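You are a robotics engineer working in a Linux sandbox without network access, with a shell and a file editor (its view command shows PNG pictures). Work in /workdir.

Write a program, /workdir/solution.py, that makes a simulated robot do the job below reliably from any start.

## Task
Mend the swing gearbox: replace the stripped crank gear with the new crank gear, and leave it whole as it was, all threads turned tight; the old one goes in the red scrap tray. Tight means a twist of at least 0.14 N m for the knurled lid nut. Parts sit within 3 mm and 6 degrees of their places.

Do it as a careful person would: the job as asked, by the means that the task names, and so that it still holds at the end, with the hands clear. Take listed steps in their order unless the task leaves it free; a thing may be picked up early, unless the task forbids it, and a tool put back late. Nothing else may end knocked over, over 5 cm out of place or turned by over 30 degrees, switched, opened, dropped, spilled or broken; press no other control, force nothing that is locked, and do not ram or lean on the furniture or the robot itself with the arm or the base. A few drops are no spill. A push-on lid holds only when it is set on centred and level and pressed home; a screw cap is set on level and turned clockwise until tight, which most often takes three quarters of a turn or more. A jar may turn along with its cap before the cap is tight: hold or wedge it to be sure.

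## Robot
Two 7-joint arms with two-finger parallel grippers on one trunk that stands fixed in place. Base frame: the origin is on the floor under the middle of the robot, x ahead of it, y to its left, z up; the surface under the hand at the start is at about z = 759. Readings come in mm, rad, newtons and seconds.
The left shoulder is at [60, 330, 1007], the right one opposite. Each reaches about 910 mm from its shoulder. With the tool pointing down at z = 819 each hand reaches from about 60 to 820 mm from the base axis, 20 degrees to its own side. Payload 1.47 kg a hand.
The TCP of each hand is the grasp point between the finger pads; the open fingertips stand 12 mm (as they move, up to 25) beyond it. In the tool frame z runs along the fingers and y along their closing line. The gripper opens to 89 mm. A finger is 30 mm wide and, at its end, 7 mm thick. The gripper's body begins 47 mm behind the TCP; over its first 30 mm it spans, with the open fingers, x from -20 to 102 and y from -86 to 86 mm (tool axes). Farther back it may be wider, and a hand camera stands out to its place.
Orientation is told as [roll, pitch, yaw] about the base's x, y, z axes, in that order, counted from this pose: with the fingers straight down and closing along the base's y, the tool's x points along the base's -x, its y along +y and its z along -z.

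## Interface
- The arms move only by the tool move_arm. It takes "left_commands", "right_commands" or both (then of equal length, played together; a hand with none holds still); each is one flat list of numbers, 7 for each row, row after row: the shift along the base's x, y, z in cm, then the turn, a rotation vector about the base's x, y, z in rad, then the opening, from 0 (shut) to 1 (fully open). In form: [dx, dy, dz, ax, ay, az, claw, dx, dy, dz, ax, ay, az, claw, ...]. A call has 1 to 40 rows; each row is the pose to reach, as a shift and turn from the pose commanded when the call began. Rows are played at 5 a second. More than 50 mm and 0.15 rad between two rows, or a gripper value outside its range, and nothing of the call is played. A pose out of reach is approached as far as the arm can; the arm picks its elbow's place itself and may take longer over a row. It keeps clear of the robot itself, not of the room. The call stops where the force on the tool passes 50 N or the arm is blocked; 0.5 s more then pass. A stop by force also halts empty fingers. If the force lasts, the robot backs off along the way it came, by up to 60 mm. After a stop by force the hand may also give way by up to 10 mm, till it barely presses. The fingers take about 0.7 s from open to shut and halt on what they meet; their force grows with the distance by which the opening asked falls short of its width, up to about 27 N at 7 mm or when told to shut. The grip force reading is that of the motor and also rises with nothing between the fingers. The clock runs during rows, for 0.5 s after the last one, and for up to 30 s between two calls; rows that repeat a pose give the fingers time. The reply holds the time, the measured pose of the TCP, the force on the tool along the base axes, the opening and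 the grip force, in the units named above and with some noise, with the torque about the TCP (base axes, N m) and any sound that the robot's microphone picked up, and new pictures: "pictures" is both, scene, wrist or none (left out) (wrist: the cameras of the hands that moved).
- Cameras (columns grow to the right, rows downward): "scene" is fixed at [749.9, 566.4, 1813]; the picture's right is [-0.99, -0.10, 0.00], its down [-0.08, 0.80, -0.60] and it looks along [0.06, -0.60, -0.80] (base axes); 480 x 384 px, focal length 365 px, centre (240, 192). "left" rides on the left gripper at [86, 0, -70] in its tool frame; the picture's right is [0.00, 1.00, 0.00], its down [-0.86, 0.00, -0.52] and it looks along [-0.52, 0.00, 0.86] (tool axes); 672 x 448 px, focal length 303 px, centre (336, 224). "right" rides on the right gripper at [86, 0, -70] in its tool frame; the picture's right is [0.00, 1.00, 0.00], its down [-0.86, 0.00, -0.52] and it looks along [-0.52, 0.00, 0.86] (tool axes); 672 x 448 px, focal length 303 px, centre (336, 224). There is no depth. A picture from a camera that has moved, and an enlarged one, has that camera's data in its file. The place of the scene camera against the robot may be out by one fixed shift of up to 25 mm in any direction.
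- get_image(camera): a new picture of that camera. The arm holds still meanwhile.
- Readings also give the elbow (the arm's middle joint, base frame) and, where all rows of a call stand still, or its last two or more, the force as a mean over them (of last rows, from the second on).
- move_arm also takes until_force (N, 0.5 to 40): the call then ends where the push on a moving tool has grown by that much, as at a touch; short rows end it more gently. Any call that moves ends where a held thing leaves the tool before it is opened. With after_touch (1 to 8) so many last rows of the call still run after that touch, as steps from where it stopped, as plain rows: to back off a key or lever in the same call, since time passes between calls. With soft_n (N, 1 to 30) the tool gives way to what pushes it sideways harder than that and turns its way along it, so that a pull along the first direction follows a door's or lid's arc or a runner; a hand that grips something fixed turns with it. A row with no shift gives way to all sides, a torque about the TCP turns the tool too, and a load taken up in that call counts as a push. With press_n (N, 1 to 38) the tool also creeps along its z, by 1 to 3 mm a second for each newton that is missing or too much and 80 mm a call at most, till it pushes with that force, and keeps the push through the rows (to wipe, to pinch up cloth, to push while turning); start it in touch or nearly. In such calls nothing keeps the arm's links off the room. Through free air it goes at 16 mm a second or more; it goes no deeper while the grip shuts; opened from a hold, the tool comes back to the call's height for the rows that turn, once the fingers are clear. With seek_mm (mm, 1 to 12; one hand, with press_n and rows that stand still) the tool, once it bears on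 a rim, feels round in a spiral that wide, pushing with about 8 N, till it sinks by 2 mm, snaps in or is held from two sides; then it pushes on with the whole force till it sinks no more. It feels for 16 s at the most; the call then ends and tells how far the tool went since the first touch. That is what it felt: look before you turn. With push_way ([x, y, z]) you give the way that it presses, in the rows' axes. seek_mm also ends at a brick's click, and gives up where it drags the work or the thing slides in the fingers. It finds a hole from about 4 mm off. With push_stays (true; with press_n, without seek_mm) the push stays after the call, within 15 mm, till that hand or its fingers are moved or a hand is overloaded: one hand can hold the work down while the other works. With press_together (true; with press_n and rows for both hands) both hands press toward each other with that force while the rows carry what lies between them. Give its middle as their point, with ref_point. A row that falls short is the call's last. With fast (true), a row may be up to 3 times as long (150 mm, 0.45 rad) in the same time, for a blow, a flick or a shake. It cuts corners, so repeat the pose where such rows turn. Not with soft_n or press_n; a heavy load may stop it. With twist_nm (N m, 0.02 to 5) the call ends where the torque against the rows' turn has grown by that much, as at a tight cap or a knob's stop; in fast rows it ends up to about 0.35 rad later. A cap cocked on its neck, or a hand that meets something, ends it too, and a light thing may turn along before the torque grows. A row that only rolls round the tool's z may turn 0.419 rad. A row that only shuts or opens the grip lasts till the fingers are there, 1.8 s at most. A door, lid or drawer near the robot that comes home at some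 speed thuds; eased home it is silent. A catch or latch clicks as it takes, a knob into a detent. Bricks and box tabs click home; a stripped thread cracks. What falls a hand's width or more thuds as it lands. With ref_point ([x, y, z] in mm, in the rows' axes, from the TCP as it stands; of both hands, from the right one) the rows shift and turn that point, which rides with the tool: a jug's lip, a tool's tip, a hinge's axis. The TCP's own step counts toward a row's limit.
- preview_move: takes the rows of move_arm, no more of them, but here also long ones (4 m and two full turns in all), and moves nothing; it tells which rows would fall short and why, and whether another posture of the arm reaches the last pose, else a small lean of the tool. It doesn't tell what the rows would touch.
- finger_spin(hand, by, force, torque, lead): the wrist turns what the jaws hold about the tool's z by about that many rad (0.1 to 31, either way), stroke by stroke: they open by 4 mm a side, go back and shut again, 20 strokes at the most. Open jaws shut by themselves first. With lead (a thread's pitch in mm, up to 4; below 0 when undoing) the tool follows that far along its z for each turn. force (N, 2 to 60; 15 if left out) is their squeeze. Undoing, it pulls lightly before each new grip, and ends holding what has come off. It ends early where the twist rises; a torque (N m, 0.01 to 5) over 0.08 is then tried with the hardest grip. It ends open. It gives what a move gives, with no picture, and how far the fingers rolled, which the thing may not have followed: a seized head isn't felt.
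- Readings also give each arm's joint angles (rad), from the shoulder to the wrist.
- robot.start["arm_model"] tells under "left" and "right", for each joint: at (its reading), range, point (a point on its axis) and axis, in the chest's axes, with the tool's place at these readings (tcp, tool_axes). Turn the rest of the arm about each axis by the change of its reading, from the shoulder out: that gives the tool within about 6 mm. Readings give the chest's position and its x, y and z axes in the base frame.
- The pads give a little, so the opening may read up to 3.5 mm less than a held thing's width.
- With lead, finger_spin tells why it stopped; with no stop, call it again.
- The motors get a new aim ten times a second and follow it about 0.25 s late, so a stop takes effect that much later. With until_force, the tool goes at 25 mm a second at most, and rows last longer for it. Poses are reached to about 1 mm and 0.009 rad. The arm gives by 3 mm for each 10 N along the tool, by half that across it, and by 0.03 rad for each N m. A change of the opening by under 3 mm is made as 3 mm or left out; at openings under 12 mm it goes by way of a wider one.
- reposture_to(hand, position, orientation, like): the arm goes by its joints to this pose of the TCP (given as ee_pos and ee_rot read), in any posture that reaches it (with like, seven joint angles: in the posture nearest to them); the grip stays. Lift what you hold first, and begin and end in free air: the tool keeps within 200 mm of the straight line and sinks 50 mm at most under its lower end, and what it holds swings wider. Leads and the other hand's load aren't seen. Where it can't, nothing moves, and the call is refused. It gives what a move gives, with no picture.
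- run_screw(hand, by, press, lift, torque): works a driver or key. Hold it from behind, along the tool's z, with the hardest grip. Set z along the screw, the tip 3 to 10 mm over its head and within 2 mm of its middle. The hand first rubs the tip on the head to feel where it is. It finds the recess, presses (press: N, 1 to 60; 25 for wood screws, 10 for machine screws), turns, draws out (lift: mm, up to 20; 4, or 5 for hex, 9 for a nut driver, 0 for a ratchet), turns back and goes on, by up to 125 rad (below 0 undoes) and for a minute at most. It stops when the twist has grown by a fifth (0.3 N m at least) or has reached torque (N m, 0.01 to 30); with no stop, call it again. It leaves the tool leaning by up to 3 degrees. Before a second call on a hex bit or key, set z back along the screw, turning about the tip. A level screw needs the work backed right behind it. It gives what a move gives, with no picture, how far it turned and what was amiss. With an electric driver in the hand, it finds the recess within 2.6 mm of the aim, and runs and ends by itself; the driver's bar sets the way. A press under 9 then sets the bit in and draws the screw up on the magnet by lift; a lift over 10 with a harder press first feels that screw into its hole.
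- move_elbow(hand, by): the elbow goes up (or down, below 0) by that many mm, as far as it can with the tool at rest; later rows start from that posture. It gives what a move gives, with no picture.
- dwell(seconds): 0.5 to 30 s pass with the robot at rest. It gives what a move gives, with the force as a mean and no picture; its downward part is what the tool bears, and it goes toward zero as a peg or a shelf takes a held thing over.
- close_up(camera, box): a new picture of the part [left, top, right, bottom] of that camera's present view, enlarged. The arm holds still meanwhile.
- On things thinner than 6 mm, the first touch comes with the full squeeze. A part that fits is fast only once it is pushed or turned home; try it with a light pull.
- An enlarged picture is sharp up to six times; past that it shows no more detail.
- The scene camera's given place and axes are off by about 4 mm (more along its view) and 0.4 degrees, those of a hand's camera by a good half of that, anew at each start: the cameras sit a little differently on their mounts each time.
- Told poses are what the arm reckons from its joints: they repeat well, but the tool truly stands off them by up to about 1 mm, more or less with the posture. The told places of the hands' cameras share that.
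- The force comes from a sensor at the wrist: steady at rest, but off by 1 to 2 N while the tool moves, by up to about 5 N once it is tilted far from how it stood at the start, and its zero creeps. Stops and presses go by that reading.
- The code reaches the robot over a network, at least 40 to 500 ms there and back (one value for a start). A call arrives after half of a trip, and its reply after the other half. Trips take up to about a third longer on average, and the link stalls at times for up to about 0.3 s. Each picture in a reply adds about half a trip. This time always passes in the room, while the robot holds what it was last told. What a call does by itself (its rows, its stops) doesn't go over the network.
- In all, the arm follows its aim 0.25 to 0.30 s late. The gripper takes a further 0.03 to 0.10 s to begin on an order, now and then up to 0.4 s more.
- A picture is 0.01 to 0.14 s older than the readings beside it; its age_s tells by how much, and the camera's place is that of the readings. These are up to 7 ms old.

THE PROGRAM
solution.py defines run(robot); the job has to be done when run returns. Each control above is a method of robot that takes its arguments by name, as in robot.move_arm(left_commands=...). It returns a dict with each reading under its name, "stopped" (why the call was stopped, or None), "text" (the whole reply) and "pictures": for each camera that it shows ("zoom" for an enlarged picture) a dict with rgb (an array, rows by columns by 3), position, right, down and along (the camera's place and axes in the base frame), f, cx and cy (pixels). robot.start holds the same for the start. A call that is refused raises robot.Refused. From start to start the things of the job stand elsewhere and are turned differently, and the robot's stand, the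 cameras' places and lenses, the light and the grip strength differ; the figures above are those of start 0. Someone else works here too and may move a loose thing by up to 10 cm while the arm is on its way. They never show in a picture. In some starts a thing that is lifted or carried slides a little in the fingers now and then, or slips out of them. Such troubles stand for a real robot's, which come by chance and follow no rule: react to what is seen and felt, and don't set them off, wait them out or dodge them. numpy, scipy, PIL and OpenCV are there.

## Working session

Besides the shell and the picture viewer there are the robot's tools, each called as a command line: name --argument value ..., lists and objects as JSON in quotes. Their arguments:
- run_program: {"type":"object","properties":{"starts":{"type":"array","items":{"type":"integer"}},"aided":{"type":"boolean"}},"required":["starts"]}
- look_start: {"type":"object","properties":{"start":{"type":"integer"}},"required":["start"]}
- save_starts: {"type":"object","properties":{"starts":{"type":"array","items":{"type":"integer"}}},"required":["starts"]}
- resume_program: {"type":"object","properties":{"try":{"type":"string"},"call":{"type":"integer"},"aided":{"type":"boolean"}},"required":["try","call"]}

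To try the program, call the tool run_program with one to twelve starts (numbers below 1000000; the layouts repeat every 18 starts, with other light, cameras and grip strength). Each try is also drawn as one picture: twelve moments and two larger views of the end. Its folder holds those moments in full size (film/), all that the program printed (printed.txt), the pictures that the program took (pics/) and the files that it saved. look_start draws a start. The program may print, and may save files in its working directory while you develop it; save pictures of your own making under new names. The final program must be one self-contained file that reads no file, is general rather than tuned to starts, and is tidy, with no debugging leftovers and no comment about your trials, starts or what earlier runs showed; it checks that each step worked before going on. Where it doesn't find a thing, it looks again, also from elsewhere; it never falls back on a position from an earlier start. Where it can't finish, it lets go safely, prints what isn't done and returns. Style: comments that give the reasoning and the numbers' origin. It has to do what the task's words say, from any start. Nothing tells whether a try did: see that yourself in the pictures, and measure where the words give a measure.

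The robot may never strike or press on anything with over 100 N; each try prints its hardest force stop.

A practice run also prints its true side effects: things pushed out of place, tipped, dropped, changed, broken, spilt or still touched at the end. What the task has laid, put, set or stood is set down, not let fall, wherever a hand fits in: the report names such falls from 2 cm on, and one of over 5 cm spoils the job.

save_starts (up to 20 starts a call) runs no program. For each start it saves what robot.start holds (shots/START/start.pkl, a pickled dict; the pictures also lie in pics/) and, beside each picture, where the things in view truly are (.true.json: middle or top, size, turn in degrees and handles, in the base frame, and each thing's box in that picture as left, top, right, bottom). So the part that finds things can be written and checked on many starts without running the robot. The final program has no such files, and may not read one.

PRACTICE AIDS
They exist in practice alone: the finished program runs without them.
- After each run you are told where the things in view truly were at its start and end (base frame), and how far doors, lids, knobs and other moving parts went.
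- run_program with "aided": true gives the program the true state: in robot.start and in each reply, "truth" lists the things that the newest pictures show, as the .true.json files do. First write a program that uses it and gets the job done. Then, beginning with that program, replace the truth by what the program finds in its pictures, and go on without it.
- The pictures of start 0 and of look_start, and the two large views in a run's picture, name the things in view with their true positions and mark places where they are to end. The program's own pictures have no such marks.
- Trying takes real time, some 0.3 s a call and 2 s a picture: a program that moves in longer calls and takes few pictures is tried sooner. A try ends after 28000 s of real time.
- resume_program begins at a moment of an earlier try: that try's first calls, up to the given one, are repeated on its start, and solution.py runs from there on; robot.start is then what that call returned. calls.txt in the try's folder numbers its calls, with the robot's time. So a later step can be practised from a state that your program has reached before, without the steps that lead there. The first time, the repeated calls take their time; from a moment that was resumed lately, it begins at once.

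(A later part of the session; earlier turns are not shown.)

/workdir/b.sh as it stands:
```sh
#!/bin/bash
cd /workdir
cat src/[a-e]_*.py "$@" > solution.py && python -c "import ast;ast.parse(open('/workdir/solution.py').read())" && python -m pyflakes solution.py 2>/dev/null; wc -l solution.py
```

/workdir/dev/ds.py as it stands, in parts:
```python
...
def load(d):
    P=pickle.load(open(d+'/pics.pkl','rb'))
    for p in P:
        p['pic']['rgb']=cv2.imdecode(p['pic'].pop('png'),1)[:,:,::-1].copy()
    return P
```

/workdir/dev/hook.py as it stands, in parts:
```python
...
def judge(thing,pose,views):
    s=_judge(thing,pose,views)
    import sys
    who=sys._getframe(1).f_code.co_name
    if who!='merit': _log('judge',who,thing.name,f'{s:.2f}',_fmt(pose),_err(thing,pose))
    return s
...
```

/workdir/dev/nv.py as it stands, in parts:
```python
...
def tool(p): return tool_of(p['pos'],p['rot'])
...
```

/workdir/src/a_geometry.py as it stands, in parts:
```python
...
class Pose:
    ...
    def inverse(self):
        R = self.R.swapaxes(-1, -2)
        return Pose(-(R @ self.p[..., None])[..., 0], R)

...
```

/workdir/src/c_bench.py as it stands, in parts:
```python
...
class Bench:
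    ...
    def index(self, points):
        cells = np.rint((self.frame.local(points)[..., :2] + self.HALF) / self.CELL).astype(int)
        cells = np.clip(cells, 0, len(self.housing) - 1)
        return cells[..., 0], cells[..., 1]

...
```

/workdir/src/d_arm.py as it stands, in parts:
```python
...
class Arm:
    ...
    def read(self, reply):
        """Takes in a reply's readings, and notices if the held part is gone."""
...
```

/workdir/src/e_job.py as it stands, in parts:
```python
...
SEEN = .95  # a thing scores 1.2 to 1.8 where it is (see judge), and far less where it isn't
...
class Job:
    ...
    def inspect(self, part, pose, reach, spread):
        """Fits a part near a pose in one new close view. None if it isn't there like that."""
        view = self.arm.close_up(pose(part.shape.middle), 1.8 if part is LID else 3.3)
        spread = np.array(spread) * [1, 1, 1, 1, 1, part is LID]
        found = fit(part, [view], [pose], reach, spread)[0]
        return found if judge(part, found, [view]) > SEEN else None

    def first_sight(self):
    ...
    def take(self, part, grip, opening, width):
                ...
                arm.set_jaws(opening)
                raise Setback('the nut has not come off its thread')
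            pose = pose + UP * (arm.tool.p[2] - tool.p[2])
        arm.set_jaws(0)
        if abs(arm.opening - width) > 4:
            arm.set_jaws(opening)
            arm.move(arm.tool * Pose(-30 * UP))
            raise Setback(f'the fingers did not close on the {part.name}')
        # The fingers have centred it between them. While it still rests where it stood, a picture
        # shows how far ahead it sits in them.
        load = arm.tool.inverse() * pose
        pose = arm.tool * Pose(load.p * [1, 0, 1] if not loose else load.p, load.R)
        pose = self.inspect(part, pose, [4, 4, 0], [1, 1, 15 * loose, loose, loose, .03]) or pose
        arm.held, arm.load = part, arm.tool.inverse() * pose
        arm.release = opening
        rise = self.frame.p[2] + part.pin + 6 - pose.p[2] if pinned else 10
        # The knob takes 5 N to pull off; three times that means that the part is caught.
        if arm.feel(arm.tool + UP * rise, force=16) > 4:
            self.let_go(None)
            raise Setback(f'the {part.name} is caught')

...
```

```bash
cd /workdir; python - <<'E'
p='src/e_job.py'; s=open(p).read()
old=s[s.index("        # The fingers have centred it between them. While"):s.index("        arm.release = opening\n")]
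new='''        load = arm.tool.inverse() * pose
        arm.held, arm.load = part, load + Y * (grip.inverse().p - load.p)  # the fingers centre it
'''
s=s.replace(old,new)
s=s.replace("        return found if judge(part, found, [view]) > SEEN else None\n",
"""        # In the fingers a part is shaded and half hidden, and scores only 0.7 to 1.6.
        return found if judge(part, found, [view]) > (.5 if self.arm.held else SEEN) else None
""")
open(p,'w').write(s)
E
./b.sh dev/hook.py
```

```text
1632 solution.py
```

run_program --starts '[0,1,2,3]' --aided true

```text
start 0: the program ran to its end; ended at 590 s after 202 calls; force stops 0; side effects: none; picture: runs/030_start0/film.png
truly, at the start (base frame, mm): new crank gear middle [647.0, 138.0, 772.0], turned 40.0 degrees; gearbox lid middle [610.0, -42.0, 823.0], turned -90.0 degrees; knurled lid nut middle [610.0, -5.0, 841.0], turned -90.0 degrees; swing knob middle [608.0, -63.0, 847.0], turned -90.0 degrees; swing scrap top [505.0, 47.0, 763.0], turned -92.0 degrees; red scrap tray middle [505.0, 47.0, 771.0], turned -92.0 degrees
truly, at the end (base frame, mm): new crank gear middle [608.0, -36.0, 812.0], turned 25.0 degrees; worm wheel middle [608.0, -63.0, 812.0], turned -90.0 degrees; gearbox lid middle [611.0, -43.0, 823.0], turned -90.0 degrees; knurled lid nut middle [610.0, -5.0, 841.0], turned -99.0 degrees; swing knob middle [608.0, -63.0, 847.0], turned -61.0 degrees; stripped crank gear middle [504.0, 47.0, 776.0], turned -90.0 degrees; swing scrap top [505.0, 47.0, 763.0], turned -92.0 degrees
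truly, parts that move: press ram slides from 0 (shut) to 44 (open) mm: -0 at the start, -0 to -0 on the way, -0 at the end
The gearbox is mended.
calls 202 clock 590.0 cpu 26

start 1: the program ran to its end; ended at 839 s after 261 calls; force stops 0; side effects: none; picture: runs/030_start1/film.png
truly, at the start (base frame, mm): new crank gear middle [674.0, 16.0, 772.0], turned -141.0 degrees; gearbox lid middle [610.0, -142.0, 823.0], turned -90.0 degrees; knurled lid nut middle [610.0, -105.0, 841.0], turned -90.0 degrees; swing knob middle [608.0, -163.0, 847.0], turned -90.0 degrees; swing scrap top [511.0, -113.0, 763.0], turned -101.0 degrees; red scrap tray middle [511.0, -113.0, 771.0], turned -101.0 degrees
truly, at the end (base frame, mm): new crank gear middle [608.0, -136.0, 812.0], turned -155.0 degrees; gearbox lid middle [610.0, -142.0, 823.0], turned -90.0 degrees; knurled lid nut middle [610.0, -105.0, 841.0], turned 10.0 degrees; swing knob middle [608.0, -163.0, 849.0], turned -173.0 degrees; stripped crank gear middle [513.0, -107.0, 776.0], turned -90.0 degrees; swing scrap top [511.0, -113.0, 763.0], turned -101.0 degrees
truly, parts that move: press ram slides from 0 (shut) to 44 (open) mm: -0 at the start, -0 to -0 on the way, -0 at the end
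fit the lid: it slipped out of the fingers; trying again
fit the lid: it slipped out of the fingers; trying again
The gearbox is mended.
calls 261 clock 839.2 cpu 59

start 2: the program ran to its end; ended at 592 s after 194 calls; force stops 0; side effects: none; picture: runs/030_start2/film.png
truly, at the start (base frame, mm): new crank gear middle [439.0, -19.0, 772.0], turned 96.0 degrees; gearbox lid middle [510.0, -42.0, 823.0], turned -90.0 degrees; knurled lid nut middle [510.0, -5.0, 841.0], turned -90.0 degrees; swing knob middle [508.0, -63.0, 847.0], turned -90.0 degrees; swing scrap top [484.0, 135.0, 763.0], turned -69.0 degrees; red scrap tray middle [484.0, 135.0, 771.0], turned -69.0 degrees
truly, at the end (base frame, mm): new crank gear middle [508.0, -36.0, 812.0], turned 156.0 degrees; worm wheel middle [508.0, -63.0, 812.0], turned -89.0 degrees; gearbox lid middle [510.0, -41.0, 823.0], turned -90.0 degrees; knurled lid nut middle [510.0, -5.0, 841.0], turned -105.0 degrees; swing knob middle [508.0, -63.0, 847.0], turned -90.0 degrees; stripped crank gear middle [483.0, 134.0, 776.0], turned -89.0 degrees; swing scrap top [484.0, 135.0, 763.0], turned -69.0 degrees
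truly, parts that move: press ram slides from 0 (shut) to 44 (open) mm: -0 at the start, -0 to -0 on the way, -0 at the end
The gearbox is mended.
calls 194 clock 591.6 cpu 27

start 3: the program ran to its end; ended at 700 s after 223 calls; force stops 0; side effects: none; picture: runs/030_start3/film.png
truly, at the start (base frame, mm): new crank gear middle [597.0, 90.0, 772.0], turned 138.0 degrees; gearbox lid middle [510.0, -92.0, 823.0], turned -90.0 degrees; knurled lid nut middle [510.0, -55.0, 841.0], turned -90.0 degrees; swing knob middle [508.0, -113.0, 847.0], turned -90.0 degrees; swing scrap top [502.0, 58.0, 763.0], turned 92.0 degrees; red scrap tray middle [502.0, 58.0, 771.0], turned 92.0 degrees
truly, at the end (base frame, mm): new crank gear middle [508.0, -86.0, 812.0], turned -178.0 degrees; worm wheel middle [508.0, -113.0, 812.0], turned -89.0 degrees; gearbox lid middle [510.0, -92.0, 823.0], turned -91.0 degrees; knurled lid nut middle [510.0, -55.0, 841.0], turned -34.0 degrees; swing knob middle [508.0, -113.0, 847.0], turned -89.0 degrees; stripped crank gear middle [502.0, 57.0, 776.0], turned -89.0 degrees; swing scrap top [502.0, 58.0, 763.0], turned 92.0 degrees
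truly, parts that move: press ram slides from 0 (shut) to 44 (open) mm: -0 at the start, -0 to -0 on the way, -0 at the end
unscrew the lid nut: it slipped out of the fingers; trying again
The gearbox is mended.
calls 223 clock 699.8 cpu 35
```

```bash
cd /workdir; L=runs/030_start1/log.txt; n=$(grep -n "^> put_on worm" $L | head -1 | cut -d: -f1); tail -n +$n $L | sed -E 's/ j \[[^]]*\]//; s/the commanded pose.*//; s/the force on the tool changed by as much as was asked/TOUCH/' | cut -c1-190 | grep -v " pic "
```

```text
> put_on worm wheel 
 > plain_way worm wheel 
 < plain_way <[ 0.   0.  42.5] yaw -30 lean 0> 0.0s 
 > take worm wheel <[ 0.   0.  42.5] yaw -30 lean 0> 28 13 
  #125 t378.0 r 2r <[ 607.4 -135.1  881.6] yaw -91 lean 0> F [0.4 0.2 0. ] w 27.9  
  #126 t380.4 r 7r <[ 723.2 -197.9  846.1] yaw -121 lean 0> F [0.7 0.5 0.6] w 27.9  
  > inspect worm wheel <[ 723.4 -197.2  758.2] hd -91 tilt 0.0> [8,8,0] [2,2,0.00,0.00,0.00,0.05] 
   judge inspect worm wheel 1.85 <[ 723.8 -196.7  758.2] hd -91 tilt 0.0> ERR [-0.24  0.33 -0.8 ]
  < inspect <[ 723.8 -196.7  758.2] hd -91 tilt 0.0> 0.4s ERR [-0.24  0.33 -0.8 ]
  #128 t382.5 r 2r <[ 724.4 -196.7  830.5] yaw -120 lean 0> F [0.7 0.1 0.3] w 27.9  
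  #129 t383.7 r 2r <[ 723.6 -196.2  830.9] yaw -120 lean 0> F [0.6 0.2 0.4] w 27.9  
  #130 t384.9 r 2r <[ 723.  -197.4  830.7] yaw -121 lean 0> F [0.4 0.5 0.4] w 27.9  
  #131 t388.1 r 12r <[ 724.5 -196.3  800.4] yaw -120 lean 0> F [0.3 0.7 0.9] w 27.9 {'until_force': 5} 
  #132 t389.9 r 3r <[ 724.5 -196.2  800.5] yaw -120 lean 0> F [0.5 0.5 0.8] w 12.8  
  #133 t391.8 r 5r <[ 724.5 -196.   811. ] yaw -120 lean 0> F [0.3 0.2 0.3] w 12.8 {'until_force': 16} 
 > insert worm wheel <[ 607.2 -162.8  798.2] hd -91 tilt 0.0> 
  #134 t394.4 r 5r <[ 723.7 -197.   898.1] yaw -120 lean 0> F [0.3 0.3 0.2] w 12.8  
  #135 t396.2 r 5r <[ 608.2 -162.5  902.1] yaw -91 lean 0> F [0.3 0.  0.3] w 12.8  
  > inspect worm wheel <[ 608.2 -163.3  859.8] hd -61 tilt 0.2> [0,0,8] [0.40,0.40,3,0.03,0.03,0] 
   judge inspect worm wheel 1.08 <[ 608.1 -163.9  859.7] hd -61 tilt 0.9> ERR [-0.07  0.27 -0.33]
  < inspect <[ 608.1 -163.9  859.7] hd -61 tilt 0.9> 0.4s ERR [-0.07  0.27 -0.33]
  #137 t398.2 r 2r <[ 606.8 -160.4  901.5] yaw -90 lean 0> F [-0.1  0.4  0.5] w 12.8  
  #138 t399.4 r 2r <[ 607.8 -162.   901.7] yaw -90 lean 0> F [0.2 0.3 0.4] w 12.8  
  #139 t400.6 r 2r <[ 606.8 -161.4  902.9] yaw -91 lean 0> F [0.4 0.  0.5] w 12.8  
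  #140 t402.6 r 5r <[ 608.3 -161.   891.3] yaw -90 lean 0> F [0.3 0.3 0.3] w 12.8 {'until_force': 3} 
  #141 t403.8 r 2r <[ 606.7 -161.7  891.1] yaw -91 lean 0> F [0.1 0.4 0.6] w 12.8  
  #142 t405.0 r 2r <[ 607.1 -160.5  891. ] yaw -90 lean 1> F [0.2 0.4 0.7] w 12.8  
  #143 t406.2 r 2r <[ 607.7 -162.1  891.7] yaw -90 lean 0> F [0.4 0.6 0.3] w 12.8  
  #144 t409.7 r 20r <[ 607.6 -161.3  858.7] yaw -91 lean 0> F [ 1.7 -0.1 -0.1] w 12.8 {'until_force': 3} ["stopped in row 13 (right hand): TOUCH; 
  #145 t418.6 r 3r <[ 607.3 -161.8  840.9] yaw -90 lean 1> F [1.9 1.  0.9] w 12.8 {'press_n': 6, 'seek_mm': 3} ['the right tool went since the first touch: [-0.5, -0.7, 0.1]', 'stopped in ro
  #146 t420.0 r 3r <[ 607.2 -161.7  840.9] yaw -90 lean 1> F [0.6 0.4 0.8] w 12.8 {'until_force': 3} ["stopped in row 3 (right hand): TOUCH; 
 > let_go None 
  #147 t421.6 r 3r <[ 607.2 -161.7  840.9] yaw -90 lean 1> F [0.2 0.2 0.6] w 28.3  
  #148 t423.1 r 3r <[ 606.8 -161.8  886.2] yaw -90 lean 1> F [0.4 0.6 0.4] w 28.3  
 #149 t424.4 r 2r <[ 607.4 -163.2  885. ] yaw -91 lean 0> F [0.5 0.3 0.4] w 28.3  
 > inspect worm wheel <[ 607.2 -162.8  798.2] hd -91 tilt 0.0> [0,0,8] [0.50,0.50,3,0.04,0.04,0.03] 
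  judge inspect worm wheel 1.39 <[ 607.1 -162.9  798.3] hd -91 tilt 2.2> ERR [-0.48  0.38 -0.75]
 < inspect <[ 607.1 -162.9  798.3] hd -91 tilt 2.2> 0.4s ERR [-0.48  0.38 -0.75]
> put_on lid 
 > plain_way lid 
 < plain_way <[ 0.  0. 26.] yaw 0 lean 0> 0.0s 
 > take lid <[ 0.  0. 26.] yaw 0 lean 0> 72 56 
  #151 t427.8 r 9r <[545.8  33.1 829.3] yaw -105 lean 0> F [0.1 0.2 0.5] w 72.5  
  > inspect lid <[546.   32.8 758.2] hd -106 tilt 0.0> [8,8,0] [2,2,0.00,0.00,0.00,0.05] 
   judge inspect lid 1.68 <[545.9  33.3 758.2] hd -106 tilt 0.0> ERR [-0.14  0.33 -0.8 ]
  < inspect <[545.9  33.3 758.2] hd -106 tilt 0.0> 0.4s ERR [-0.14  0.33 -0.8 ]
  #153 t429.8 r 2r <[546.8  33.3 814. ] yaw -106 lean 0> F [0.2 0.  0.6] w 72.5  
  #154 t431.0 r 2r <[545.3  32.6 814.4] yaw -106 lean 0> F [0.3 0.1 0.3] w 72.5  
  #155 t432.2 r 2r <[545.7  33.7 814.1] yaw -106 lean 0> F [0.4 0.1 0.5] w 72.5  
  #156 t435.4 r 11r <[545.6  33.3 783.9] yaw -106 lean 0> F [-0.2  0.5  0.4] w 72.5 {'until_force': 5} 
  #157 t437.0 r 3r <[545.8  33.4 784.2] yaw -106 lean 0> F [0.5 0.3 0.3] w 56.1  
  #158 t438.8 r 5r <[545.5  33.  794.2] yaw -106 lean 0> F [0.3 0.  0. ] w 56.1 {'until_force': 16} 
 > insert lid <[ 609.6 -141.8  814.2] hd -90 tilt 0.0> 
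  #159 t440.7 r 5r <[545.7  33.9 883. ] yaw -106 lean 0> F [0.1 0.2 0.4] w 0.0  ['stopped in row 5 (right hand): the held thing left the tool; 
 ! insert Setback('it slipped out of the fingers')
! put_on Setback('it slipped out of the fingers')
> put_on lid 
 > plain_way lid 
  > find lid 
   #160 t442.6 r 5r <[ 587.5   16.8 1046.6] yaw -91 lean 6> F [0.5 0.  0.7] w 88.8  
   #162 t444.8 r 4r <[ 611.3  -91.9 1048.7] yaw -91 lean 0> F [0.3 0.2 0.8] w 88.8  
   #164 t446.9 r 4r <[ 608.9 -216.7 1047.7] yaw -91 lean 0> F [0.9 0.2 0.7] w 88.8  
   #166 t451.6 r 12r <[530.5  12.  876.3] yaw -24 lean 0> F [0.2 0.3 0.8] w 88.8  
   #168 t456.3 r 17r <[530.   11.5 876.3] yaw -144 lean 0> F [0.4 0.4 0.6] w 88.8  
   #170 t461.1 r 17r <[530.7  12.1 876.4] yaw 96 lean 0> F [0.1 0.4 0.5] w 88.8  
   recognise lid [530.33  11.83 766.2 ] 1.48 <[538.4  30.  756.5] hd -113 tilt 0.3> ERR [ 0.41 -0.07 -2.48]
  < find None 15.7s 
 < plain_way None 15.7s 
 > shift lid 
  > resting_place right lid <[ 0.  0. 21.] yaw 0 lean 0> 72 [0. 0. 1.] <[538.4  29.9 779.2] yaw -113 lean 0> 
  < resting_place <[534.   32.9 758.2] hd -106 tilt 0.0> 0.1s 
  #172 preview every row is in reach
  > take lid <[ 0.  0. 21.] yaw 0 lean 0> 72 56 
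   #173 t481.8 r 20r <[538.3  29.6 823.6] yaw -113 lean 0> F [0.4 0.1 0.9] w 72.0  
   > inspect lid <[538.4  29.9 758.2] hd -113 tilt 0.0> [8,8,0] [2,2,0.90,0.06,0.06,0.05] 
    judge inspect lid 1.76 <[537.4  30.2 757.5] hd -113 tilt 0.5> ERR [-0.51  0.19 -1.49]
   < inspect <[537.4  30.2 757.5] hd -113 tilt 0.5> 0.3s ERR [-0.51  0.19 -1.49]
   #175 t483.7 r 2r <[537.5  30.3 808.7] yaw -113 lean 0> F [0.1 0.  0.8] w 72.0  
   #176 t486.9 r 12r <[537.9  30.1 778.6] yaw -113 lean 1> F [0.  0.4 0.6] w 72.0 {'until_force': 5} 
   #177 t489.4 r 3r <[537.6  30.2 780.1] yaw -113 lean 1> F [-0.8 -1.3  4.3] w 56.1  
   #178 t491.2 r 5r <[537.6  30.4 788.5] yaw -113 lean 1> F [0.2 0.1 0.2] w 56.1 {'until_force': 16} 
  > set_down <[534.   32.9 758.2] hd -106 tilt 0.0> 
   #179 t492.5 r 2r <[539.1  30.  796.8] yaw -113 lean 0> F [ 0.8 -0.7  2.2] w 50.8  
   #180 t493.4 r 2r <[540.   30.9 798.4] yaw -113 lean 1> F [0.2 0.2 0.8] w 0.0  ['stopped in row 1 (right hand): the held thing left the tool; 
  ! set_down Setback('it slipped out of the fingers')
 ! shift Setback('it slipped out of the fingers')
! put_on Setback('it slipped out of the fingers')
> put_on lid 
 > plain_way lid 
  > find lid 
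   #181 t495.8 r 7r <[ 587.3   17.2 1047.3] yaw -91 lean 6> F [ 0.  -0.3  0.9] w 88.8  
   #183 t498.0 r 4r <[ 611.   -92.  1048.2] yaw -91 lean 0> F [0.2 0.3 0.6] w 88.8  
   #185 t500.2 r 4r <[ 608.8 -217.2 1048.2] yaw -91 lean 0> F [-0.4  0.4  0.5] w 88.8  
   #187 t504.8 r 12r <[514.4  20.1 876.2] yaw -22 lean 0> F [0.3 0.2 0.6] w 88.8  
   #189 t509.5 r 17r <[514.2  19.9 876. ] yaw -143 lean 0> F [ 0.6 -0.2  0.8] w 88.8  
   #191 t514.2 r 17r <[514.4  19.3 876.2] yaw 97 lean 0> F [-0.5  0.3  0.7] w 88.8  
   recognise lid [514.33  19.83 766.2 ] 1.43 <[520.   38.  756.4] hd -113 tilt 0.5> ERR [ 0.99 -0.09 -2.55]
  < find None 15.1s 
 < plain_way <[ 0.  0. 26.] yaw 0 lean 0> 15.2s 
 > take lid <[ 0.  0. 26.] yaw 0 lean 0> 72 56 
  #193 t533.3 r 20r <[520.1  38.1 829. ] yaw -113 lean 0> F [-0.2  0.1  0.2] w 72.0  
  > inspect lid <[520.   37.9 758.2] hd -113 tilt 0.0> [8,8,0] [2,2,0.00,0.00,0.00,0.05] 
   judge inspect lid 1.73 <[519.3  38.5 758.2] hd -113 tilt 0.0> ERR [ 0.31  0.46 -0.8 ]
  < inspect <[519.3  38.5 758.2] hd -113 tilt 0.0> 0.3s ERR [ 0.31  0.46 -0.8 ]
  #195 t535.2 r 2r <[518.8  38.4 814.3] yaw -113 lean 0> F [ 0.1 -0.1  0.4] w 72.0  
  #196 t536.4 r 2r <[519.6  39.3 814.6] yaw -113 lean 0> F [0.1 0.  0.5] w 72.0  
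  #197 t537.7 r 2r <[519.4  38.4 813.5] yaw -114 lean 0> F [ 0.2 -0.1  0.1] w 72.0  
  #198 t540.7 r 11r <[519.   38.4 784.3] yaw -113 lean 0> F [0.1 0.1 0.3] w 72.0 {'until_force': 5} 
  #199 t542.5 r 3r <[519.1  38.5 784.6] yaw -113 lean 0> F [0.1 0.1 0.5] w 56.1  
  #200 t544.3 r 5r <[519.1  38.4 794.9] yaw -113 lean 0> F [ 0.4  0.2 -0.8] w 56.1 {'until_force': 16} 
 > insert lid <[ 609.6 -141.8  814.2] hd -90 tilt 0.0> 
  #201 t546.2 r 5r <[519.2  38.6 883.2] yaw -113 lean 0> F [ 0.1  0.1 -0.3] w 56.1  
  #202 t548.9 r 6r <[ 609.9 -142.3  886.1] yaw -90 lean 0> F [ 0.1  0.3 -0.6] w 56.1  
  > inspect lid <[ 610.  -142.3  859.7] hd -90 tilt 0.0> [0,0,8] [0.40,0.40,3,0.03,0.03,0] 
   judge inspect lid 1.48 <[ 609.8 -142.1  859.7] hd -90 tilt 0.2> ERR [-0.23 -0.12 -0.32]
  < inspect <[ 609.8 -142.1  859.7] hd -90 tilt 0.2> 0.4s ERR [-0.23 -0.12 -0.32]
  #204 t552.3 r 9r <[ 609.3 -141.3  863.3] yaw -90 lean 0> F [-0.2 -0.1 -0.1] w 56.1 {'until_force': 3} 
  #205 t553.5 r 2r <[ 610.4 -142.6  863.7] yaw -90 lean 0> F [ 0.2  0.  -0.3] w 56.1  
  #206 t554.8 r 2r <[ 609.8 -141.1  863.4] yaw -90 lean 0> F [-0.4  0.   0. ] w 56.1  
  #207 t556.0 r 2r <[ 609.3 -141.9  863.3] yaw -90 lean 0> F [-0.1  0.3 -0.3] w 56.1  
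  #208 t558.8 r 10r <[ 610.1 -142.2  840.8] yaw -90 lean 0> F [0.1 0.4 0.2] w 56.1 {'until_force': 3} ["stopped in row 10 (right hand): TOUCH; 
 > let_go None 
  #209 t560.4 r 3r <[ 610.1 -142.2  840.8] yaw -90 lean 0> F [0.  0.5 0.1] w 72.5  
  #210 t561.7 r 2r <[ 609.7 -142.3  885.8] yaw -90 lean 0> F [-0.2  0.3  0.1] w 72.5  
 #211 t563.0 r 2r <[ 609.7 -142.3  885.5] yaw -90 lean 0> F [-0.2  0.3  0.2] w 72.5  
 > inspect lid <[ 609.6 -141.8  814.2] hd -90 tilt 0.0> [0,0,8] [0.50,0.50,3,0.04,0.04,0.03] 
  judge inspect lid 1.74 <[ 610.1 -142.2  813.7] hd -90 tilt 0.6> ERR [ 0.04 -0.13 -1.35]
 < inspect <[ 610.1 -142.2  813.7] hd -90 tilt 0.6> 0.3s ERR [ 0.04 -0.13 -1.35]
< put_on None 16.3s 
> put_on lid nut 
 > plain_way lid nut 
 < plain_way <[ 0.  0. 32.] yaw 15 lean 0> 0.0s 
 > take lid nut <[ 0.  0. 32.] yaw 15 lean 0> 36 21.30 
  #213 t565.9 r 6r <[605.4 -27.3 835. ] yaw -76 lean 0> F [0.1 0.1 0.2] w 36.3  
  > inspect lid nut <[605.3 -27.9 758.2] hd -91 tilt 0.0> [8,8,0] [2,2,0.00,0.00,0.00,0.05] 
   judge inspect lid nut 1.70 <[605.  -27.4 758.2] hd -91 tilt 0.0> ERR [-0.04 -0.43 -0.8 ]
  < inspect <[605.  -27.4 758.2] hd -91 tilt 0.0> 0.3s ERR [-0.04 -0.43 -0.8 ]
  #215 t567.9 r 2r <[605.4 -27.1 819.8] yaw -76 lean 0> F [-0.1 -0.1  0.2] w 36.3  
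  #216 t569.0 r 2r <[604.8 -28.2 820.3] yaw -76 lean 0> F [ 0.1 -0.1  0. ] w 36.3  
  #217 t570.2 r 2r <[604.9 -26.9 820.4] yaw -76 lean 0> F [0.1 0.3 0. ] w 36.3  
  #218 t573.5 r 12r <[604.9 -27.3 790.1] yaw -76 lean 0> F [ 0.1  0.3 -0.2] w 36.3 {'until_force': 5} 
  #219 t575.1 r 3r <[604.9 -27.2 790.1] yaw -76 lean 0> F [0.2 0.  0.1] w 22.1  
  #220 t577.0 r 5r <[604.9 -27.  800.5] yaw -76 lean 0> F [0.  0.1 0. ] w 22.1 {'until_force': 16} 
 > insert lid nut <[ 609.6 -105.   830.2] hd -91 tilt 0.0> 
  #221 t578.8 r 5r <[604.8 -27.6 883.1] yaw -76 lean 0> F [ 0.  -0.3 -0.2] w 22.1  
  #222 t580.2 r 3r <[ 609.6 -104.9  890.8] yaw -91 lean 0> F [ 0.3 -0.2 -0.1] w 22.1  
  > inspect lid nut <[ 609.7 -105.   858.9] hd -106 tilt 0.4> [0,0,8] [0.40,0.40,3,0.03,0.03,0] 
   judge inspect lid nut 1.74 <[ 609.4 -105.5  858.1] hd -106 tilt 0.5> ERR [-0.51 -0.44 -0.88]
  < inspect <[ 609.4 -105.5  858.1] hd -106 tilt 0.5> 0.3s ERR [-0.51 -0.44 -0.88]
  #224 t582.1 r 2r <[ 609.6 -104.8  890.5] yaw -91 lean 0> F [ 0.1 -0.1 -0.1] w 22.1  
  #225 t583.3 r 2r <[ 610.  -103.9  891.3] yaw -91 lean 0> F [-0.2 -0.1 -0.1] w 22.1  
  #226 t584.5 r 2r <[ 609.7 -104.6  890.1] yaw -90 lean 0> F [0.  0.1 0.1] w 22.1  
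  #227 t586.7 r 6r <[ 609.4 -104.4  876. ] yaw -90 lean 0> F [0.  0.  0.1] w 22.1 {'until_force': 3} 
  #228 t588.6 r 7r <[ 609.9 -104.8  865.6] yaw -91 lean 0> F [ 0.  -0.4  0.1] w 22.1 {'until_force': 3} ["stopped in row 6 (right hand): TOUCH; 
 > tighten 
  #229 t651.2 r 0r <[ 610.1 -106.   863.6] yaw 18 lean 1> F [-0.1  0.5  0.4] w 32.8 {'by': 30, 'lead': 0.8, 'force': 25, 'torque': 0.25} ['fingers rolled: 20.071', 'strokes: 7']
  #230 t712.7 r 0r <[ 610.6 -105.3  864. ] yaw -136 lean 1> F [0.3 0.1 0.7] w 33.6 {'by': 30, 'lead': 0.8, 'force': 25, 'torque': 0.25} ['fingers rolled: 8.36', 'strokes: 7']
  #231 t777.4 r 0r <[ 609.9 -105.7  863.7] yaw -77 lean 1> F [ 0.   0.2 -0.1] w 32.3 {'by': 30, 'lead': 0.8, 'force': 25, 'torque': 0.25} ['fingers rolled: 8.727', 'strokes: 8']
  #232 t789.4 r 0r <[ 610.  -105.2  863.6] yaw -85 lean 0> F [ 0.4  0.1 -0.2] w 32.8 {'by': 30, 'lead': 0.8, 'force': 25, 'torque': 0.25} ['fingers rolled: 0.035', 'strokes: 2', 'stopped: th
 < tighten True 0.1s 
 > let_go None 
  #233 t790.8 r 3r <[ 610.  -105.2  863.6] yaw -85 lean 0> F [ 0.4  0.1 -0.1] w 35.7  
  #234 t792.2 r 3r <[ 609.9 -106.   909. ] yaw -85 lean 0> F [ 0.  -0.5 -0.1] w 35.7  
 #235 t793.4 r 2r <[ 609.7 -104.2  907.1] yaw -91 lean 0> F [0.1 0.2 0.2] w 35.7  
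 > inspect lid nut <[ 609.6 -105.   830.2] hd -91 tilt 0.0> [0,0,8] [0.50,0.50,3,0.04,0.04,0.03] 
  judge inspect lid nut 1.66 <[ 609.5 -105.1  830.3] hd -91 tilt 0.7> ERR [-0.44 -0.02 -0.67]
 < inspect <[ 609.5 -105.1  830.3] hd -91 tilt 0.7> 0.3s ERR [-0.44 -0.02 -0.67]
> put_on knob 
 > plain_way knob 
 < plain_way <[ 0.  0. 35.] yaw 60 lean 0> 0.0s 
 > take knob <[ 0.  0. 35.] yaw 60 lean 0> 40 22 
  #237 t797.4 r 12r <[ 519.3 -219.   838. ] yaw -31 lean 0> F [0.2 0.  0.1] w 39.7  
  > inspect knob <[ 519.1 -218.9  758.2] hd -91 tilt 0.0> [8,8,0] [2,2,0.00,0.00,0.00,0.05] 
   judge inspect knob 1.79 <[ 519.  -220.6  758.2] hd -91 tilt 0.0> ERR [-0.03 -0.62 -0.8 ]
  < inspect <[ 519.  -220.6  758.2] hd -91 tilt 0.0> 0.3s ERR [-0.03 -0.62 -0.8 ]
  #239 t799.3 r 2r <[ 519.3 -220.8  823.1] yaw -31 lean 0> F [ 0.4 -0.2  0.2] w 39.7  
  #240 t802.3 r 11r <[ 518.6 -220.8  793.5] yaw -31 lean 0> F [ 0.4 -0.1  0.2] w 39.7 {'until_force': 5} 
  #241 t803.9 r 3r <[ 518.6 -220.7  793.6] yaw -31 lean 0> F [ 0.3 -0.1  0. ] w 22.1  
  #242 t805.7 r 5r <[ 518.8 -220.6  803.2] yaw -31 lean 0> F [0.4 0.  0.1] w 22.1 {'until_force': 16} 
 > insert knob <[ 607.3 -163.3  832.2] hd -91 tilt 0.0> 
  #243 t807.6 r 5r <[ 518.7 -220.2  892.8] yaw -31 lean 0> F [ 0.4 -0.1  0.3] w 22.1  
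  #244 t810.2 r 9r <[ 607.5 -162.9  894.2] yaw -91 lean 0> F [ 0.1  0.3 -0.3] w 22.1  
  > inspect knob <[ 607.4 -163.4  858.8] hd -151 tilt 0.4> [0,0,8] [0.40,0.40,3,0.03,0.03,0] 
   judge inspect knob 1.46 <[ 607.1 -163.7  858. ] hd -151 tilt 1.0> ERR [-0.14 -1.61 -2.03]
  < inspect <[ 607.1 -163.7  858. ] hd -151 tilt 1.0> 0.4s ERR [-0.14 -1.61 -2.03]
  #246 t812.7 r 4r <[ 607.3 -163.   885.8] yaw -91 lean 0> F [0.1 0.4 0. ] w 22.1 {'until_force': 3} 
  #247 t813.9 r 2r <[ 607.3 -162.   885.8] yaw -91 lean 0> F [0.2 0.2 0. ] w 22.1  
  #248 t815.3 r 2r <[ 607.8 -163.5  885.4] yaw -91 lean 0> F [ 0.2 -0.1 -0.1] w 22.1  
  #249 t816.5 r 2r <[ 607.9 -162.2  886.2] yaw -91 lean 0> F [ 0.2  0.  -0.1] w 21.6  
  #250 t818.4 r 8r <[ 607.9 -162.5  877.7] yaw -91 lean 0> F [ 0.1 -0.2 -0.2] w 21.6 {'until_force': 3} ["stopped in row 5 (right hand): TOUCH; 
  #251 t821.9 r 3r <[ 607.7 -162.5  868.7] yaw -91 lean 0> F [ 0.2 -0.6  1.1] w 21.6 {'press_n': 6, 'seek_mm': 3} ['the right tool went since the first touch: [-0.3, -0.2, -9.0]', 'stopped i
  #252 t823.2 r 3r <[ 607.8 -162.5  868.7] yaw -91 lean 0> F [ 0.3 -0.2  1. ] w 21.6 {'until_force': 3} ["stopped in row 3 (right hand): TOUCH; 
 > let_go None 
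  #253 t824.9 r 3r <[ 607.8 -162.5  868.7] yaw -91 lean 0> F [ 0.  -0.3  0.4] w 39.9  
  #254 t826.2 r 2r <[ 607.7 -162.5  913.7] yaw -91 lean 0> F [ 0.1 -0.3 -0.3] w 39.9  
 > push_knob <[ 607.3 -163.3  832.2] hd -91 tilt 0.0> 
  #255 t828.0 r 3r <[ 607.7 -162.5  913.5] yaw -91 lean 0> F [ 0.1 -0.2 -0.2] w 0.0  
  #256 t831.2 r 12r <[ 607.7 -162.8  885.8] yaw -91 lean 0> F [0.  0.  0.1] w 0.0 {'until_force': 3} ["stopped in row 12 (right hand): TOUCH; 
  #257 t832.6 r 3r <[ 609.6 -162.4  885.6] yaw -91 lean 1> F [-5.6 -2.  18.6] w 0.0 {'press_n': 20} 
 #258 t833.9 r 2r <[ 608.  -162.7  885.8] yaw -91 lean 0> F [-0.2 -0.3  3.6] w 0.0  
 #259 t835.2 r 2r <[ 607.1 -163.4  909.7] yaw -91 lean 0> F [ 0.4 -0.5  0.2] w 39.9  
 > inspect knob <[ 607.3 -163.3  832.2] hd -91 tilt 0.0> [0,0,8] [0.50,0.50,3,0.04,0.04,0.03] 
  judge inspect knob 1.75 <[ 607.8 -163.4  832.9] hd -91 tilt 0.5> ERR [-0.22 -0.54 -2.12]
 < inspect <[ 607.8 -163.4  832.9] hd -91 tilt 0.5> 0.3s ERR [-0.22 -0.54 -2.12]
> withdraw right 
 #261 t839.2 r 12r <[ 249.7 -419.5 1096.5] yaw -138 lean 0> F [-0.1 -0.2 -0.2] w 88.4  
```

```bash
cd /workdir; for s in 0 1 2 3; do echo == $s; L=runs/030_start$s/log.txt; grep -E "'torque'|heard|press_n': 20|seek_mm" $L | sed -E 's/ j \[[^]]*\]//; s/the commanded pose[^]]*way//; s/the force on the tool changed by as much as was asked/TOUCH/; s/\{.by[^}]*\}//' | cut -c1-330; done; grep -n "knob" dev/aided2.py | head -20
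```

```text
== 0
  #31 t80.2 l 8r <[608.5 -64.1 887.3] yaw -90 lean 0> F [0.1 0.1 0. ] w 22.0 {'until_force': 16} ['heard: pop']
  #106 t322.6 l 3r <[607.5 -35.7 837.2] yaw -90 lean 1> F [1.5 0.1 1.2] w 13.9 {'press_n': 6, 'seek_mm': 3} ['the left tool went since the first touch: [-0.9, 0.2, 0.1]', 'stopped in row 3 (left hand): it sank and bears again, or is held from two sides; the commanded pose is now the measured one']
  #129 t359.6 l 3r <[607.2 -62.3 842.1] yaw -90 lean 1> F [ 1.2 -0.1  0.9] w 12.8 {'press_n': 6, 'seek_mm': 3} ['the left tool went since the first touch: [-0.7, 0.5, 0.0]', 'stopped in row 3 (left hand): it sank and bears again, or is held from two sides; the commanded pose is now the measured one']
  #169 t418.4 l 3r <[610.2  -5.7 865.9] yaw -90 lean 1> F [-0.1  0.   1.3] w 21.5 {'press_n': 6, 'seek_mm': 3} ['the left tool went since the first touch: [-0.8, 0.0, -4.9]', 'stopped in row 3 (left hand): it sank and bears again, or is held from two sides; the commanded pose is now the measured one']
  #171 t483.8 l 0r <[610.4  -5.8 864.1] yaw -30 lean 1> F [0.6 0.4 0.6] w 33.6  ['fingers rolled: 20.944', 'strokes: 7']
  #172 t545.9 l 0r <[610.3  -4.5 864.2] yaw -133 lean 0> F [ 0.5 -0.1  0.4] w 32.8  ['fingers rolled: 8.43', 'strokes: 7', 'stopped: the twist at the wrist rose to the torque asked for']
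  #198 t583.7 l 3r <[609.  -64.  885.8] yaw -90 lean 0> F [-2.8  2.3 15.4] w 0.0 {'press_n': 20} ['heard: snap']
== 1
  #32 t86.3 r 8r <[ 607.3 -164.   886. ] yaw -90 lean 0> F [0.2 0.3 0.2] w 22.1 {'until_force': 16} ['heard: pop']
  #119 t370.4 r 3r <[ 607.8 -136.3  836.5] yaw -91 lean 0> F [0.1 0.1 0.4] w 14.1 {'press_n': 6, 'seek_mm': 3} ['the right tool went since the first touch: [-0.5, -0.2, -19.3]', 'stopped in row 3 (right hand): it sank and bears again, or is held from two sides; the commanded pose is now the measured one']
  #145 t418.6 r 3r <[ 607.3 -161.8  840.9] yaw -90 lean 1> F [1.9 1.  0.9] w 12.8 {'press_n': 6, 'seek_mm': 3} ['the right tool went since the first touch: [-0.5, -0.7, 0.1]', 'stopped in row 3 (right hand): it sank and bears again, or is held from two sides; the commanded pose is now the measured one']
  #229 t651.2 r 0r <[ 610.1 -106.   863.6] yaw 18 lean 1> F [-0.1  0.5  0.4] w 32.8  ['fingers rolled: 20.071', 'strokes: 7']
  #230 t712.7 r 0r <[ 610.6 -105.3  864. ] yaw -136 lean 1> F [0.3 0.1 0.7] w 33.6  ['fingers rolled: 8.36', 'strokes: 7']
  #231 t777.4 r 0r <[ 609.9 -105.7  863.7] yaw -77 lean 1> F [ 0.   0.2 -0.1] w 32.3  ['fingers rolled: 8.727', 'strokes: 8']
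  #232 t789.4 r 0r <[ 610.  -105.2  863.6] yaw -85 lean 0> F [ 0.4  0.1 -0.2] w 32.8  ['fingers rolled: 0.035', 'strokes: 2', 'stopped: the twist at the wrist rose to the torque asked for']
  #251 t821.9 r 3r <[ 607.7 -162.5  868.7] yaw -91 lean 0> F [ 0.2 -0.6  1.1] w 21.6 {'press_n': 6, 'seek_mm': 3} ['the right tool went since the first touch: [-0.3, -0.2, -9.0]', 'stopped in row 3 (right hand): it sank and bears again, or is held from two sides; the commanded pose is now the measured one']
  #257 t832.6 r 3r <[ 609.6 -162.4  885.6] yaw -91 lean 1> F [-5.6 -2.  18.6] w 0.0 {'press_n': 20} 
== 2
  #33 t82.7 l 8r <[507.2 -62.6 887.8] yaw -88 lean 0> F [ 0.   0.1 -0.1] w 22.0 {'until_force': 16} ['heard: pop']
  #116 t331.6 l 3r <[506.7 -36.7 836.1] yaw -87 lean 1> F [ 0.1 -0.6  0.4] w 14.0 {'press_n': 6, 'seek_mm': 3} ['the left tool went since the first touch: [-0.8, 0.2, -0.2]', 'stopped in row 3 (left hand): it sank and bears again, or is held from two sides; the commanded pose is now the measured one']
  #168 t469.3 l 0r <[508.8  -4.4 862.6] yaw -39 lean 1> F [0.  0.5 0.1] w 32.8  ['fingers rolled: 21.118', 'strokes: 7']
  #169 t532.4 l 0r <[507.8  -2.9 862.2] yaw -74 lean 1> F [-0.3  0.2  0.1] w 33.6  ['fingers rolled: 7.889', 'strokes: 8']
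  #170 t551.7 l 0r <[508.1  -2.6 861. ] yaw 102 lean 0> F [-0.1 -0.1  0.1] w 32.4  ['fingers rolled: 0.017', 'strokes: 2', 'stopped: the twist at the wrist rose to the torque asked for']
  #190 t585.8 l 3r <[507.8 -63.9 884.7] yaw -88 lean 0> F [-4.2  6.  18.6] w 0.0 {'press_n': 20} ['heard: snap']
== 3
  #30 t79.2 l 8r <[ 508.8 -113.2  887.5] yaw -89 lean 0> F [ 0.2 -0.2 -0.2] w 22.1 {'until_force': 16} ['heard: pop']
  #124 t356.4 l 3r <[507.6 -86.4 837.2] yaw -89 lean 1> F [ 0.8 -1.9  0.6] w 13.3 {'press_n': 6, 'seek_mm': 3} ['the left tool went since the first touch: [-0.5, 0.2, 0.1]', 'stopped in row 3 (left hand): it sank and bears again, or is held from two sides; the commanded pose is now the measured one']
  #143 t390.1 l 3r <[ 507.7 -112.8  841.9] yaw -89 lean 1> F [ 0.  -1.5  1.1] w 12.9 {'press_n': 6, 'seek_mm': 3} ['the left tool went since the first touch: [-0.7, 0.4, 0.0]', 'stopped in row 3 (left hand): it sank and bears again, or is held from two sides; the commanded pose is now the measured one']
  #187 t514.8 l 0r <[509.8 -54.8 863.9] yaw -40 lean 1> F [0.1 0.5 0.2] w 32.3  ['fingers rolled: 21.118', 'strokes: 7']
  #188 t592.0 l 0r <[510.4 -54.6 865.2] yaw 25 lean 1> F [0.2 0.7 0.1] w 32.3  ['fingers rolled: 13.753', 'strokes: 8']
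  #189 t645.4 l 0r <[510.2 -55.2 865.7] yaw 144 lean 1> F [0.6 0.6 0. ] w 32.3  ['fingers rolled: 5.079', 'strokes: 7', 'stopped: the twist at the wrist rose to the torque asked for']
  #213 t683.9 l 3r <[ 507.2 -112.3  870. ] yaw -89 lean 1> F [ 1.  -0.3  0.7] w 22.1 {'press_n': 6, 'seek_mm': 3} ['the left tool went since the first touch: [-1.0, 0.3, 0.2]', 'stopped in row 3 (left hand): it sank and bears again, or is held from two sides; the commanded pose is now the measured one']
  #219 t693.5 l 3r <[ 508.8 -114.1  885.7] yaw -89 lean 1> F [-4.6  5.5 17.1] w 0.0 {'press_n': 20} ['heard: snap']
58:NAMES=dict(knob='swing knob',nut='knurled lid nut',lid='gearbox lid',wheel='worm wheel',old='stripped crank gear',new='new crank gear')
59:GRIP=dict(knob=(35,40),nut=(32,36),lid=(26,72),wheel=(42.5,28),old=(38,28),new=(38,28))
60:H=dict(knob=28,nut=20,lid=16,wheel=26,old=26,new=26)
61:SEAT=dict(knob=(21,-2,74),nut=(-37,0,72),lid=(0,0,56),wheel=(21,-2,40),old=(-6,-2,40),new=(-6,-2,40))
62:TIP=dict(knob=87,nut=81,lid=75,wheel=87,new=61)
75:    pts=[W(SEAT['knob']),W(SEAT['nut']),foot('new'),tray]
153:        if a.pos[2]+off[2]>s[2]+(5 if n=='nut' else 2) or n=='knob': a.go(hold=2,press_n=15 if n=='knob' else 6,seek_mm=3)
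167:    park={n:spot(n) for n in ('lid','wheel','nut','knob')}
178:        for n in ('knob','nut','lid','wheel','old'):
182:        for n in ('new','wheel','lid','nut','knob'): retry(n,park[n][0],lambda:fit(n))
```

```bash
cd /workdir; sed -n 140,166p dev/aided2.py; grep -h -A2 "press_n': 15" runs/02[34]_*/log.txt | cut -c1-230 | grep -v "^--" | head -50
```

```text
        else: a.go(w=0,hold=4)
        a.held=n; inhand(n,'grip')
        if f[2]>z0+30: a.go(a.aim+[0,0,TIP.get(n,61)+8+z0-f[2]],step=6)
        a.go([a.aim[0],a.aim[1],Z]); 
    def put(n,p,y):
        a.go([p[0],p[1],Z],y,hold=1); off=inhand(n,'carry')
        a.go(p-off+[0,0,12]); a.go(a.aim-[0,0,18],step=2,until_force=3); inhand(n,'down')
        a.held=None; a.go(w=GRIP[n][1],hold=2); a.go([a.aim[0],a.aim[1],Z])
    def fit(n):
        s=W(SEAT[n]); a.go([s[0],s[1],Z],psi,hold=1); off=inhand(n,'carry')
        a.fine(np.array([s[0],s[1],z0+TIP[n]+4])-off); off=inhand(n,'over')
        a.fine(np.array([s[0],s[1],z0+TIP[n]+4])-off)
        a.go(a.aim-[0,0,TIP[n]+4+z0-s[2]+3],step=2,until_force=3)
        if a.pos[2]+off[2]>s[2]+(5 if n=='nut' else 2) or n=='knob': a.go(hold=2,press_n=15 if n=='knob' else 6,seek_mm=3)
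        if n=='nut':
            a.held=None
            for i in range(4):
                a.spin(by=30,lead=0.8,force=25,torque=0.22)
                if a.r['stopped']: break
        inhand(n,'seated'); log('SEAT',n,foot(n)-s)
        a.held=None; a.go(w=GRIP[n][1],hold=2); a.go([a.aim[0],a.aim[1],Z]); a.go(yaw=psi,w=88.7,hold=2); a.pic('check_'+n,s+[0,0,H[n]/2],2 if n=='lid' else 3.3)
        if np.abs(foot(n)-s).max()>2.5: log('BADSEAT',n,TR[NAMES[n]]); raise Stop()
    def retry(n,f,then):
        for i in range(3):
            try: pick(n,f); then(); return
            except Lost:
                log('LOST',n,a.pos-G); a.go([a.aim[0],a.aim[1],Z],w=88.7,hold=3); a.pic('lost_'+n); survey('lostwide_'+n); log('  NOW',foot(n)-G,TR[NAMES[n]]); f=foot(n)
t 517.7 l [607.3 -63.2 868.5] 4.716 [0.022, -0.019] F [ 1.5 -0.6  1. ] w 22.0 {'press_n': 15, 'seek_mm': 3} ['the left tool went since the first touch: [-1.1, 0.5, -1.3]', 'heard: snap', 'stopped in row 3 (left hand): it sank and 
INHAND knob seated [-0.2  0.7 -0.5] tilt 1
SEAT knob [0. 0. 0.]
t 594.8 r [ 607.3 -163.6  868.3] -1.571 [0.03, 0.007] F [1.  0.  1.1] w 22.1 {'press_n': 15, 'seek_mm': 3} ['the right tool went since the first touch: [-0.6, -0.5, -1.5]', 'heard: snap', 'stopped in row 3 (right hand): it sank an
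INHAND knob seated [-0.6  0.7 -0.3] tilt 0
SEAT knob [0. 0. 0.]
t 504.6 l [ 507.3 -111.9  868.1] 4.714 [0.031, -0.021] F [0.7 0.7 0.7] w 22.1 {'press_n': 15, 'seek_mm': 3} ['the left tool went since the first touch: [-0.9, 0.6, -1.4]', 'heard: snap', 'stopped in row 3 (left hand): it sank and 
INHAND knob seated [ 1.1  0.7 -0.1] tilt 0
SEAT knob [0. 0. 0.]
t 500.3 r [ 607.3 -163.3  869. ] -1.571 [0.018, 0.025] F [1.5 0.3 1.8] w 21.9 {'press_n': 15, 'seek_mm': 3} ['the right tool went since the first touch: [-0.7, -0.7, -1.4]', 'heard: snap', 'stopped in row 3 (right hand): it sank a
INHAND knob seated [-0.3  0.7 -1. ] tilt 0
SEAT knob [0. 0. 0.]
t 585.5 l [607.4 -63.  868.3] 4.711 [0.022, -0.009] F [ 0.1 -0.6  0.8] w 22.1 {'press_n': 15, 'seek_mm': 3} ['the left tool went since the first touch: [-1.0, 0.3, -1.1]', 'heard: snap', 'stopped in row 3 (left hand): it sank and 
INHAND knob seated [-0.   0.6 -0.3] tilt 1
SEAT knob [0. 0. 0.]
t 572.7 l [ 557.2 -111.7  869.2] 4.71 [0.005, -0.005] F [-0.1  0.2  1.9] w 21.9 {'press_n': 15, 'seek_mm': 3} ['the left tool went since the first touch: [-0.3, 0.1, -9.0]', 'stopped in row 3 (left hand): it sank and bears again, 
INHAND knob seated [2.3  0.81 0.8 ] tilt 0
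SEAT knob [ 0. -1.  2.]
t 550.8 r [579.9 -74.1 869. ] -0.786 [0.028, -0.009] F [0.6 0.1 0.3] w 22.0 {'press_n': 15, 'seek_mm': 3} ['the right tool went since the first touch: [-0.9, -0.6, -1.3]', 'heard: snap', 'stopped in row 3 (right hand): it sank and
INHAND knob seated [-0.    0.14 -1.  ] tilt 1
SEAT knob [-0.44  0.26  0.  ]
t 585.0 r [ 557.6 -112.7  869.9] -1.569 [0.002, 0.0] F [-0.3 -0.3  1.7] w 22.0 {'press_n': 15, 'seek_mm': 3} ['the right tool went since the first touch: [-0.4, -0.5, -9.1]', 'stopped in row 3 (right hand): it sank and bears again
INHAND knob seated [0.3 0.4 0.1] tilt 1
SEAT knob [0. 0. 2.]
t 504.6 r [ 607.8 -164.7  868.1] -1.572 [0.016, 0.028] F [1.  0.1 1.4] w 21.8 {'press_n': 15, 'seek_mm': 3} ['the right tool went since the first touch: [-0.3, -1.0, -1.1]', 'heard: snap', 'stopped in row 3 (right hand): it sank a
INHAND knob seated [-1.7  0.2 -0.1] tilt 1
SEAT knob [0. 0. 0.]
t 586.0 r [ 607.  -112.4  868.2] -1.571 [0.031, 0.012] F [0.7 0.7 0.3] w 22.0 {'press_n': 15, 'seek_mm': 3} ['the right tool went since the first touch: [-1.2, -0.5, -1.2]', 'heard: snap', 'stopped in row 3 (right hand): it sank a
INHAND knob seated [ 0.6  1.  -0.2] tilt 2
SEAT knob [0. 0. 0.]
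t 614.6 l [ 507.5 -112.3  867.9] 4.712 [0.023, -0.017] F [-0.4 -0.5  0.5] w 22.0 {'press_n': 15, 'seek_mm': 3} ['the left tool went since the first touch: [-0.7, 0.8, -1.3]', 'heard: snap', 'stopped in row 3 (left hand): it sank a
INHAND knob seated [0.7 0.5 0.1] tilt 0
SEAT knob [0. 0. 0.]
t 502.4 r [ 507.7 -214.   868.7] -1.566 [0.007, 0.026] F [ 0.2 -0.2  0.4] w 22.0 {'press_n': 15, 'seek_mm': 3} ['the right tool went since the first touch: [-0.3, -0.7, -1.2]', 'heard: snap', 'stopped in row 3 (right hand): it san
INHAND knob seated [-1.   0.3 -0.7] tilt 0
SEAT knob [0. 0. 0.]
t 528.1 r [ 557.6 -213.   867.9] -1.569 [0.019, 0.033] F [ 0.8  0.7 -0.4] w 22.0 {'press_n': 15, 'seek_mm': 3} ['the right tool went since the first touch: [-0.8, -0.9, -1.3]', 'heard: snap', 'stopped in row 3 (right hand): it san
INHAND knob seated [0.  0.4 0.1] tilt 0
SEAT knob [0. 0. 0.]
t 523.7 l [607.2 -63.3 868.4] 4.712 [0.024, -0.009] F [ 2.1 -0.2 -0.5] w 21.6 {'press_n': 15, 'seek_mm': 3} ['the left tool went since the first touch: [-1.2, 0.1, -1.1]', 'heard: snap', 'stopped in row 3 (left hand): it sank and 
INHAND knob seated [-0.3  0.8 -0.4] tilt 1
SEAT knob [0. 0. 0.]
t 542.8 r [ 657.1 -113.8  868.1] -1.571 [0.023, 0.014] F [ 1.  -0.1  2. ] w 22.1 {'press_n': 15, 'seek_mm': 3} ['the right tool went since the first touch: [-1.1, -0.7, -1.1]', 'heard: snap', 'stopped in row 3 (right hand): it san
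INHAND knob seated [-0.8  0.9 -0.1] tilt 1
SEAT knob [0. 0. 0.]
```

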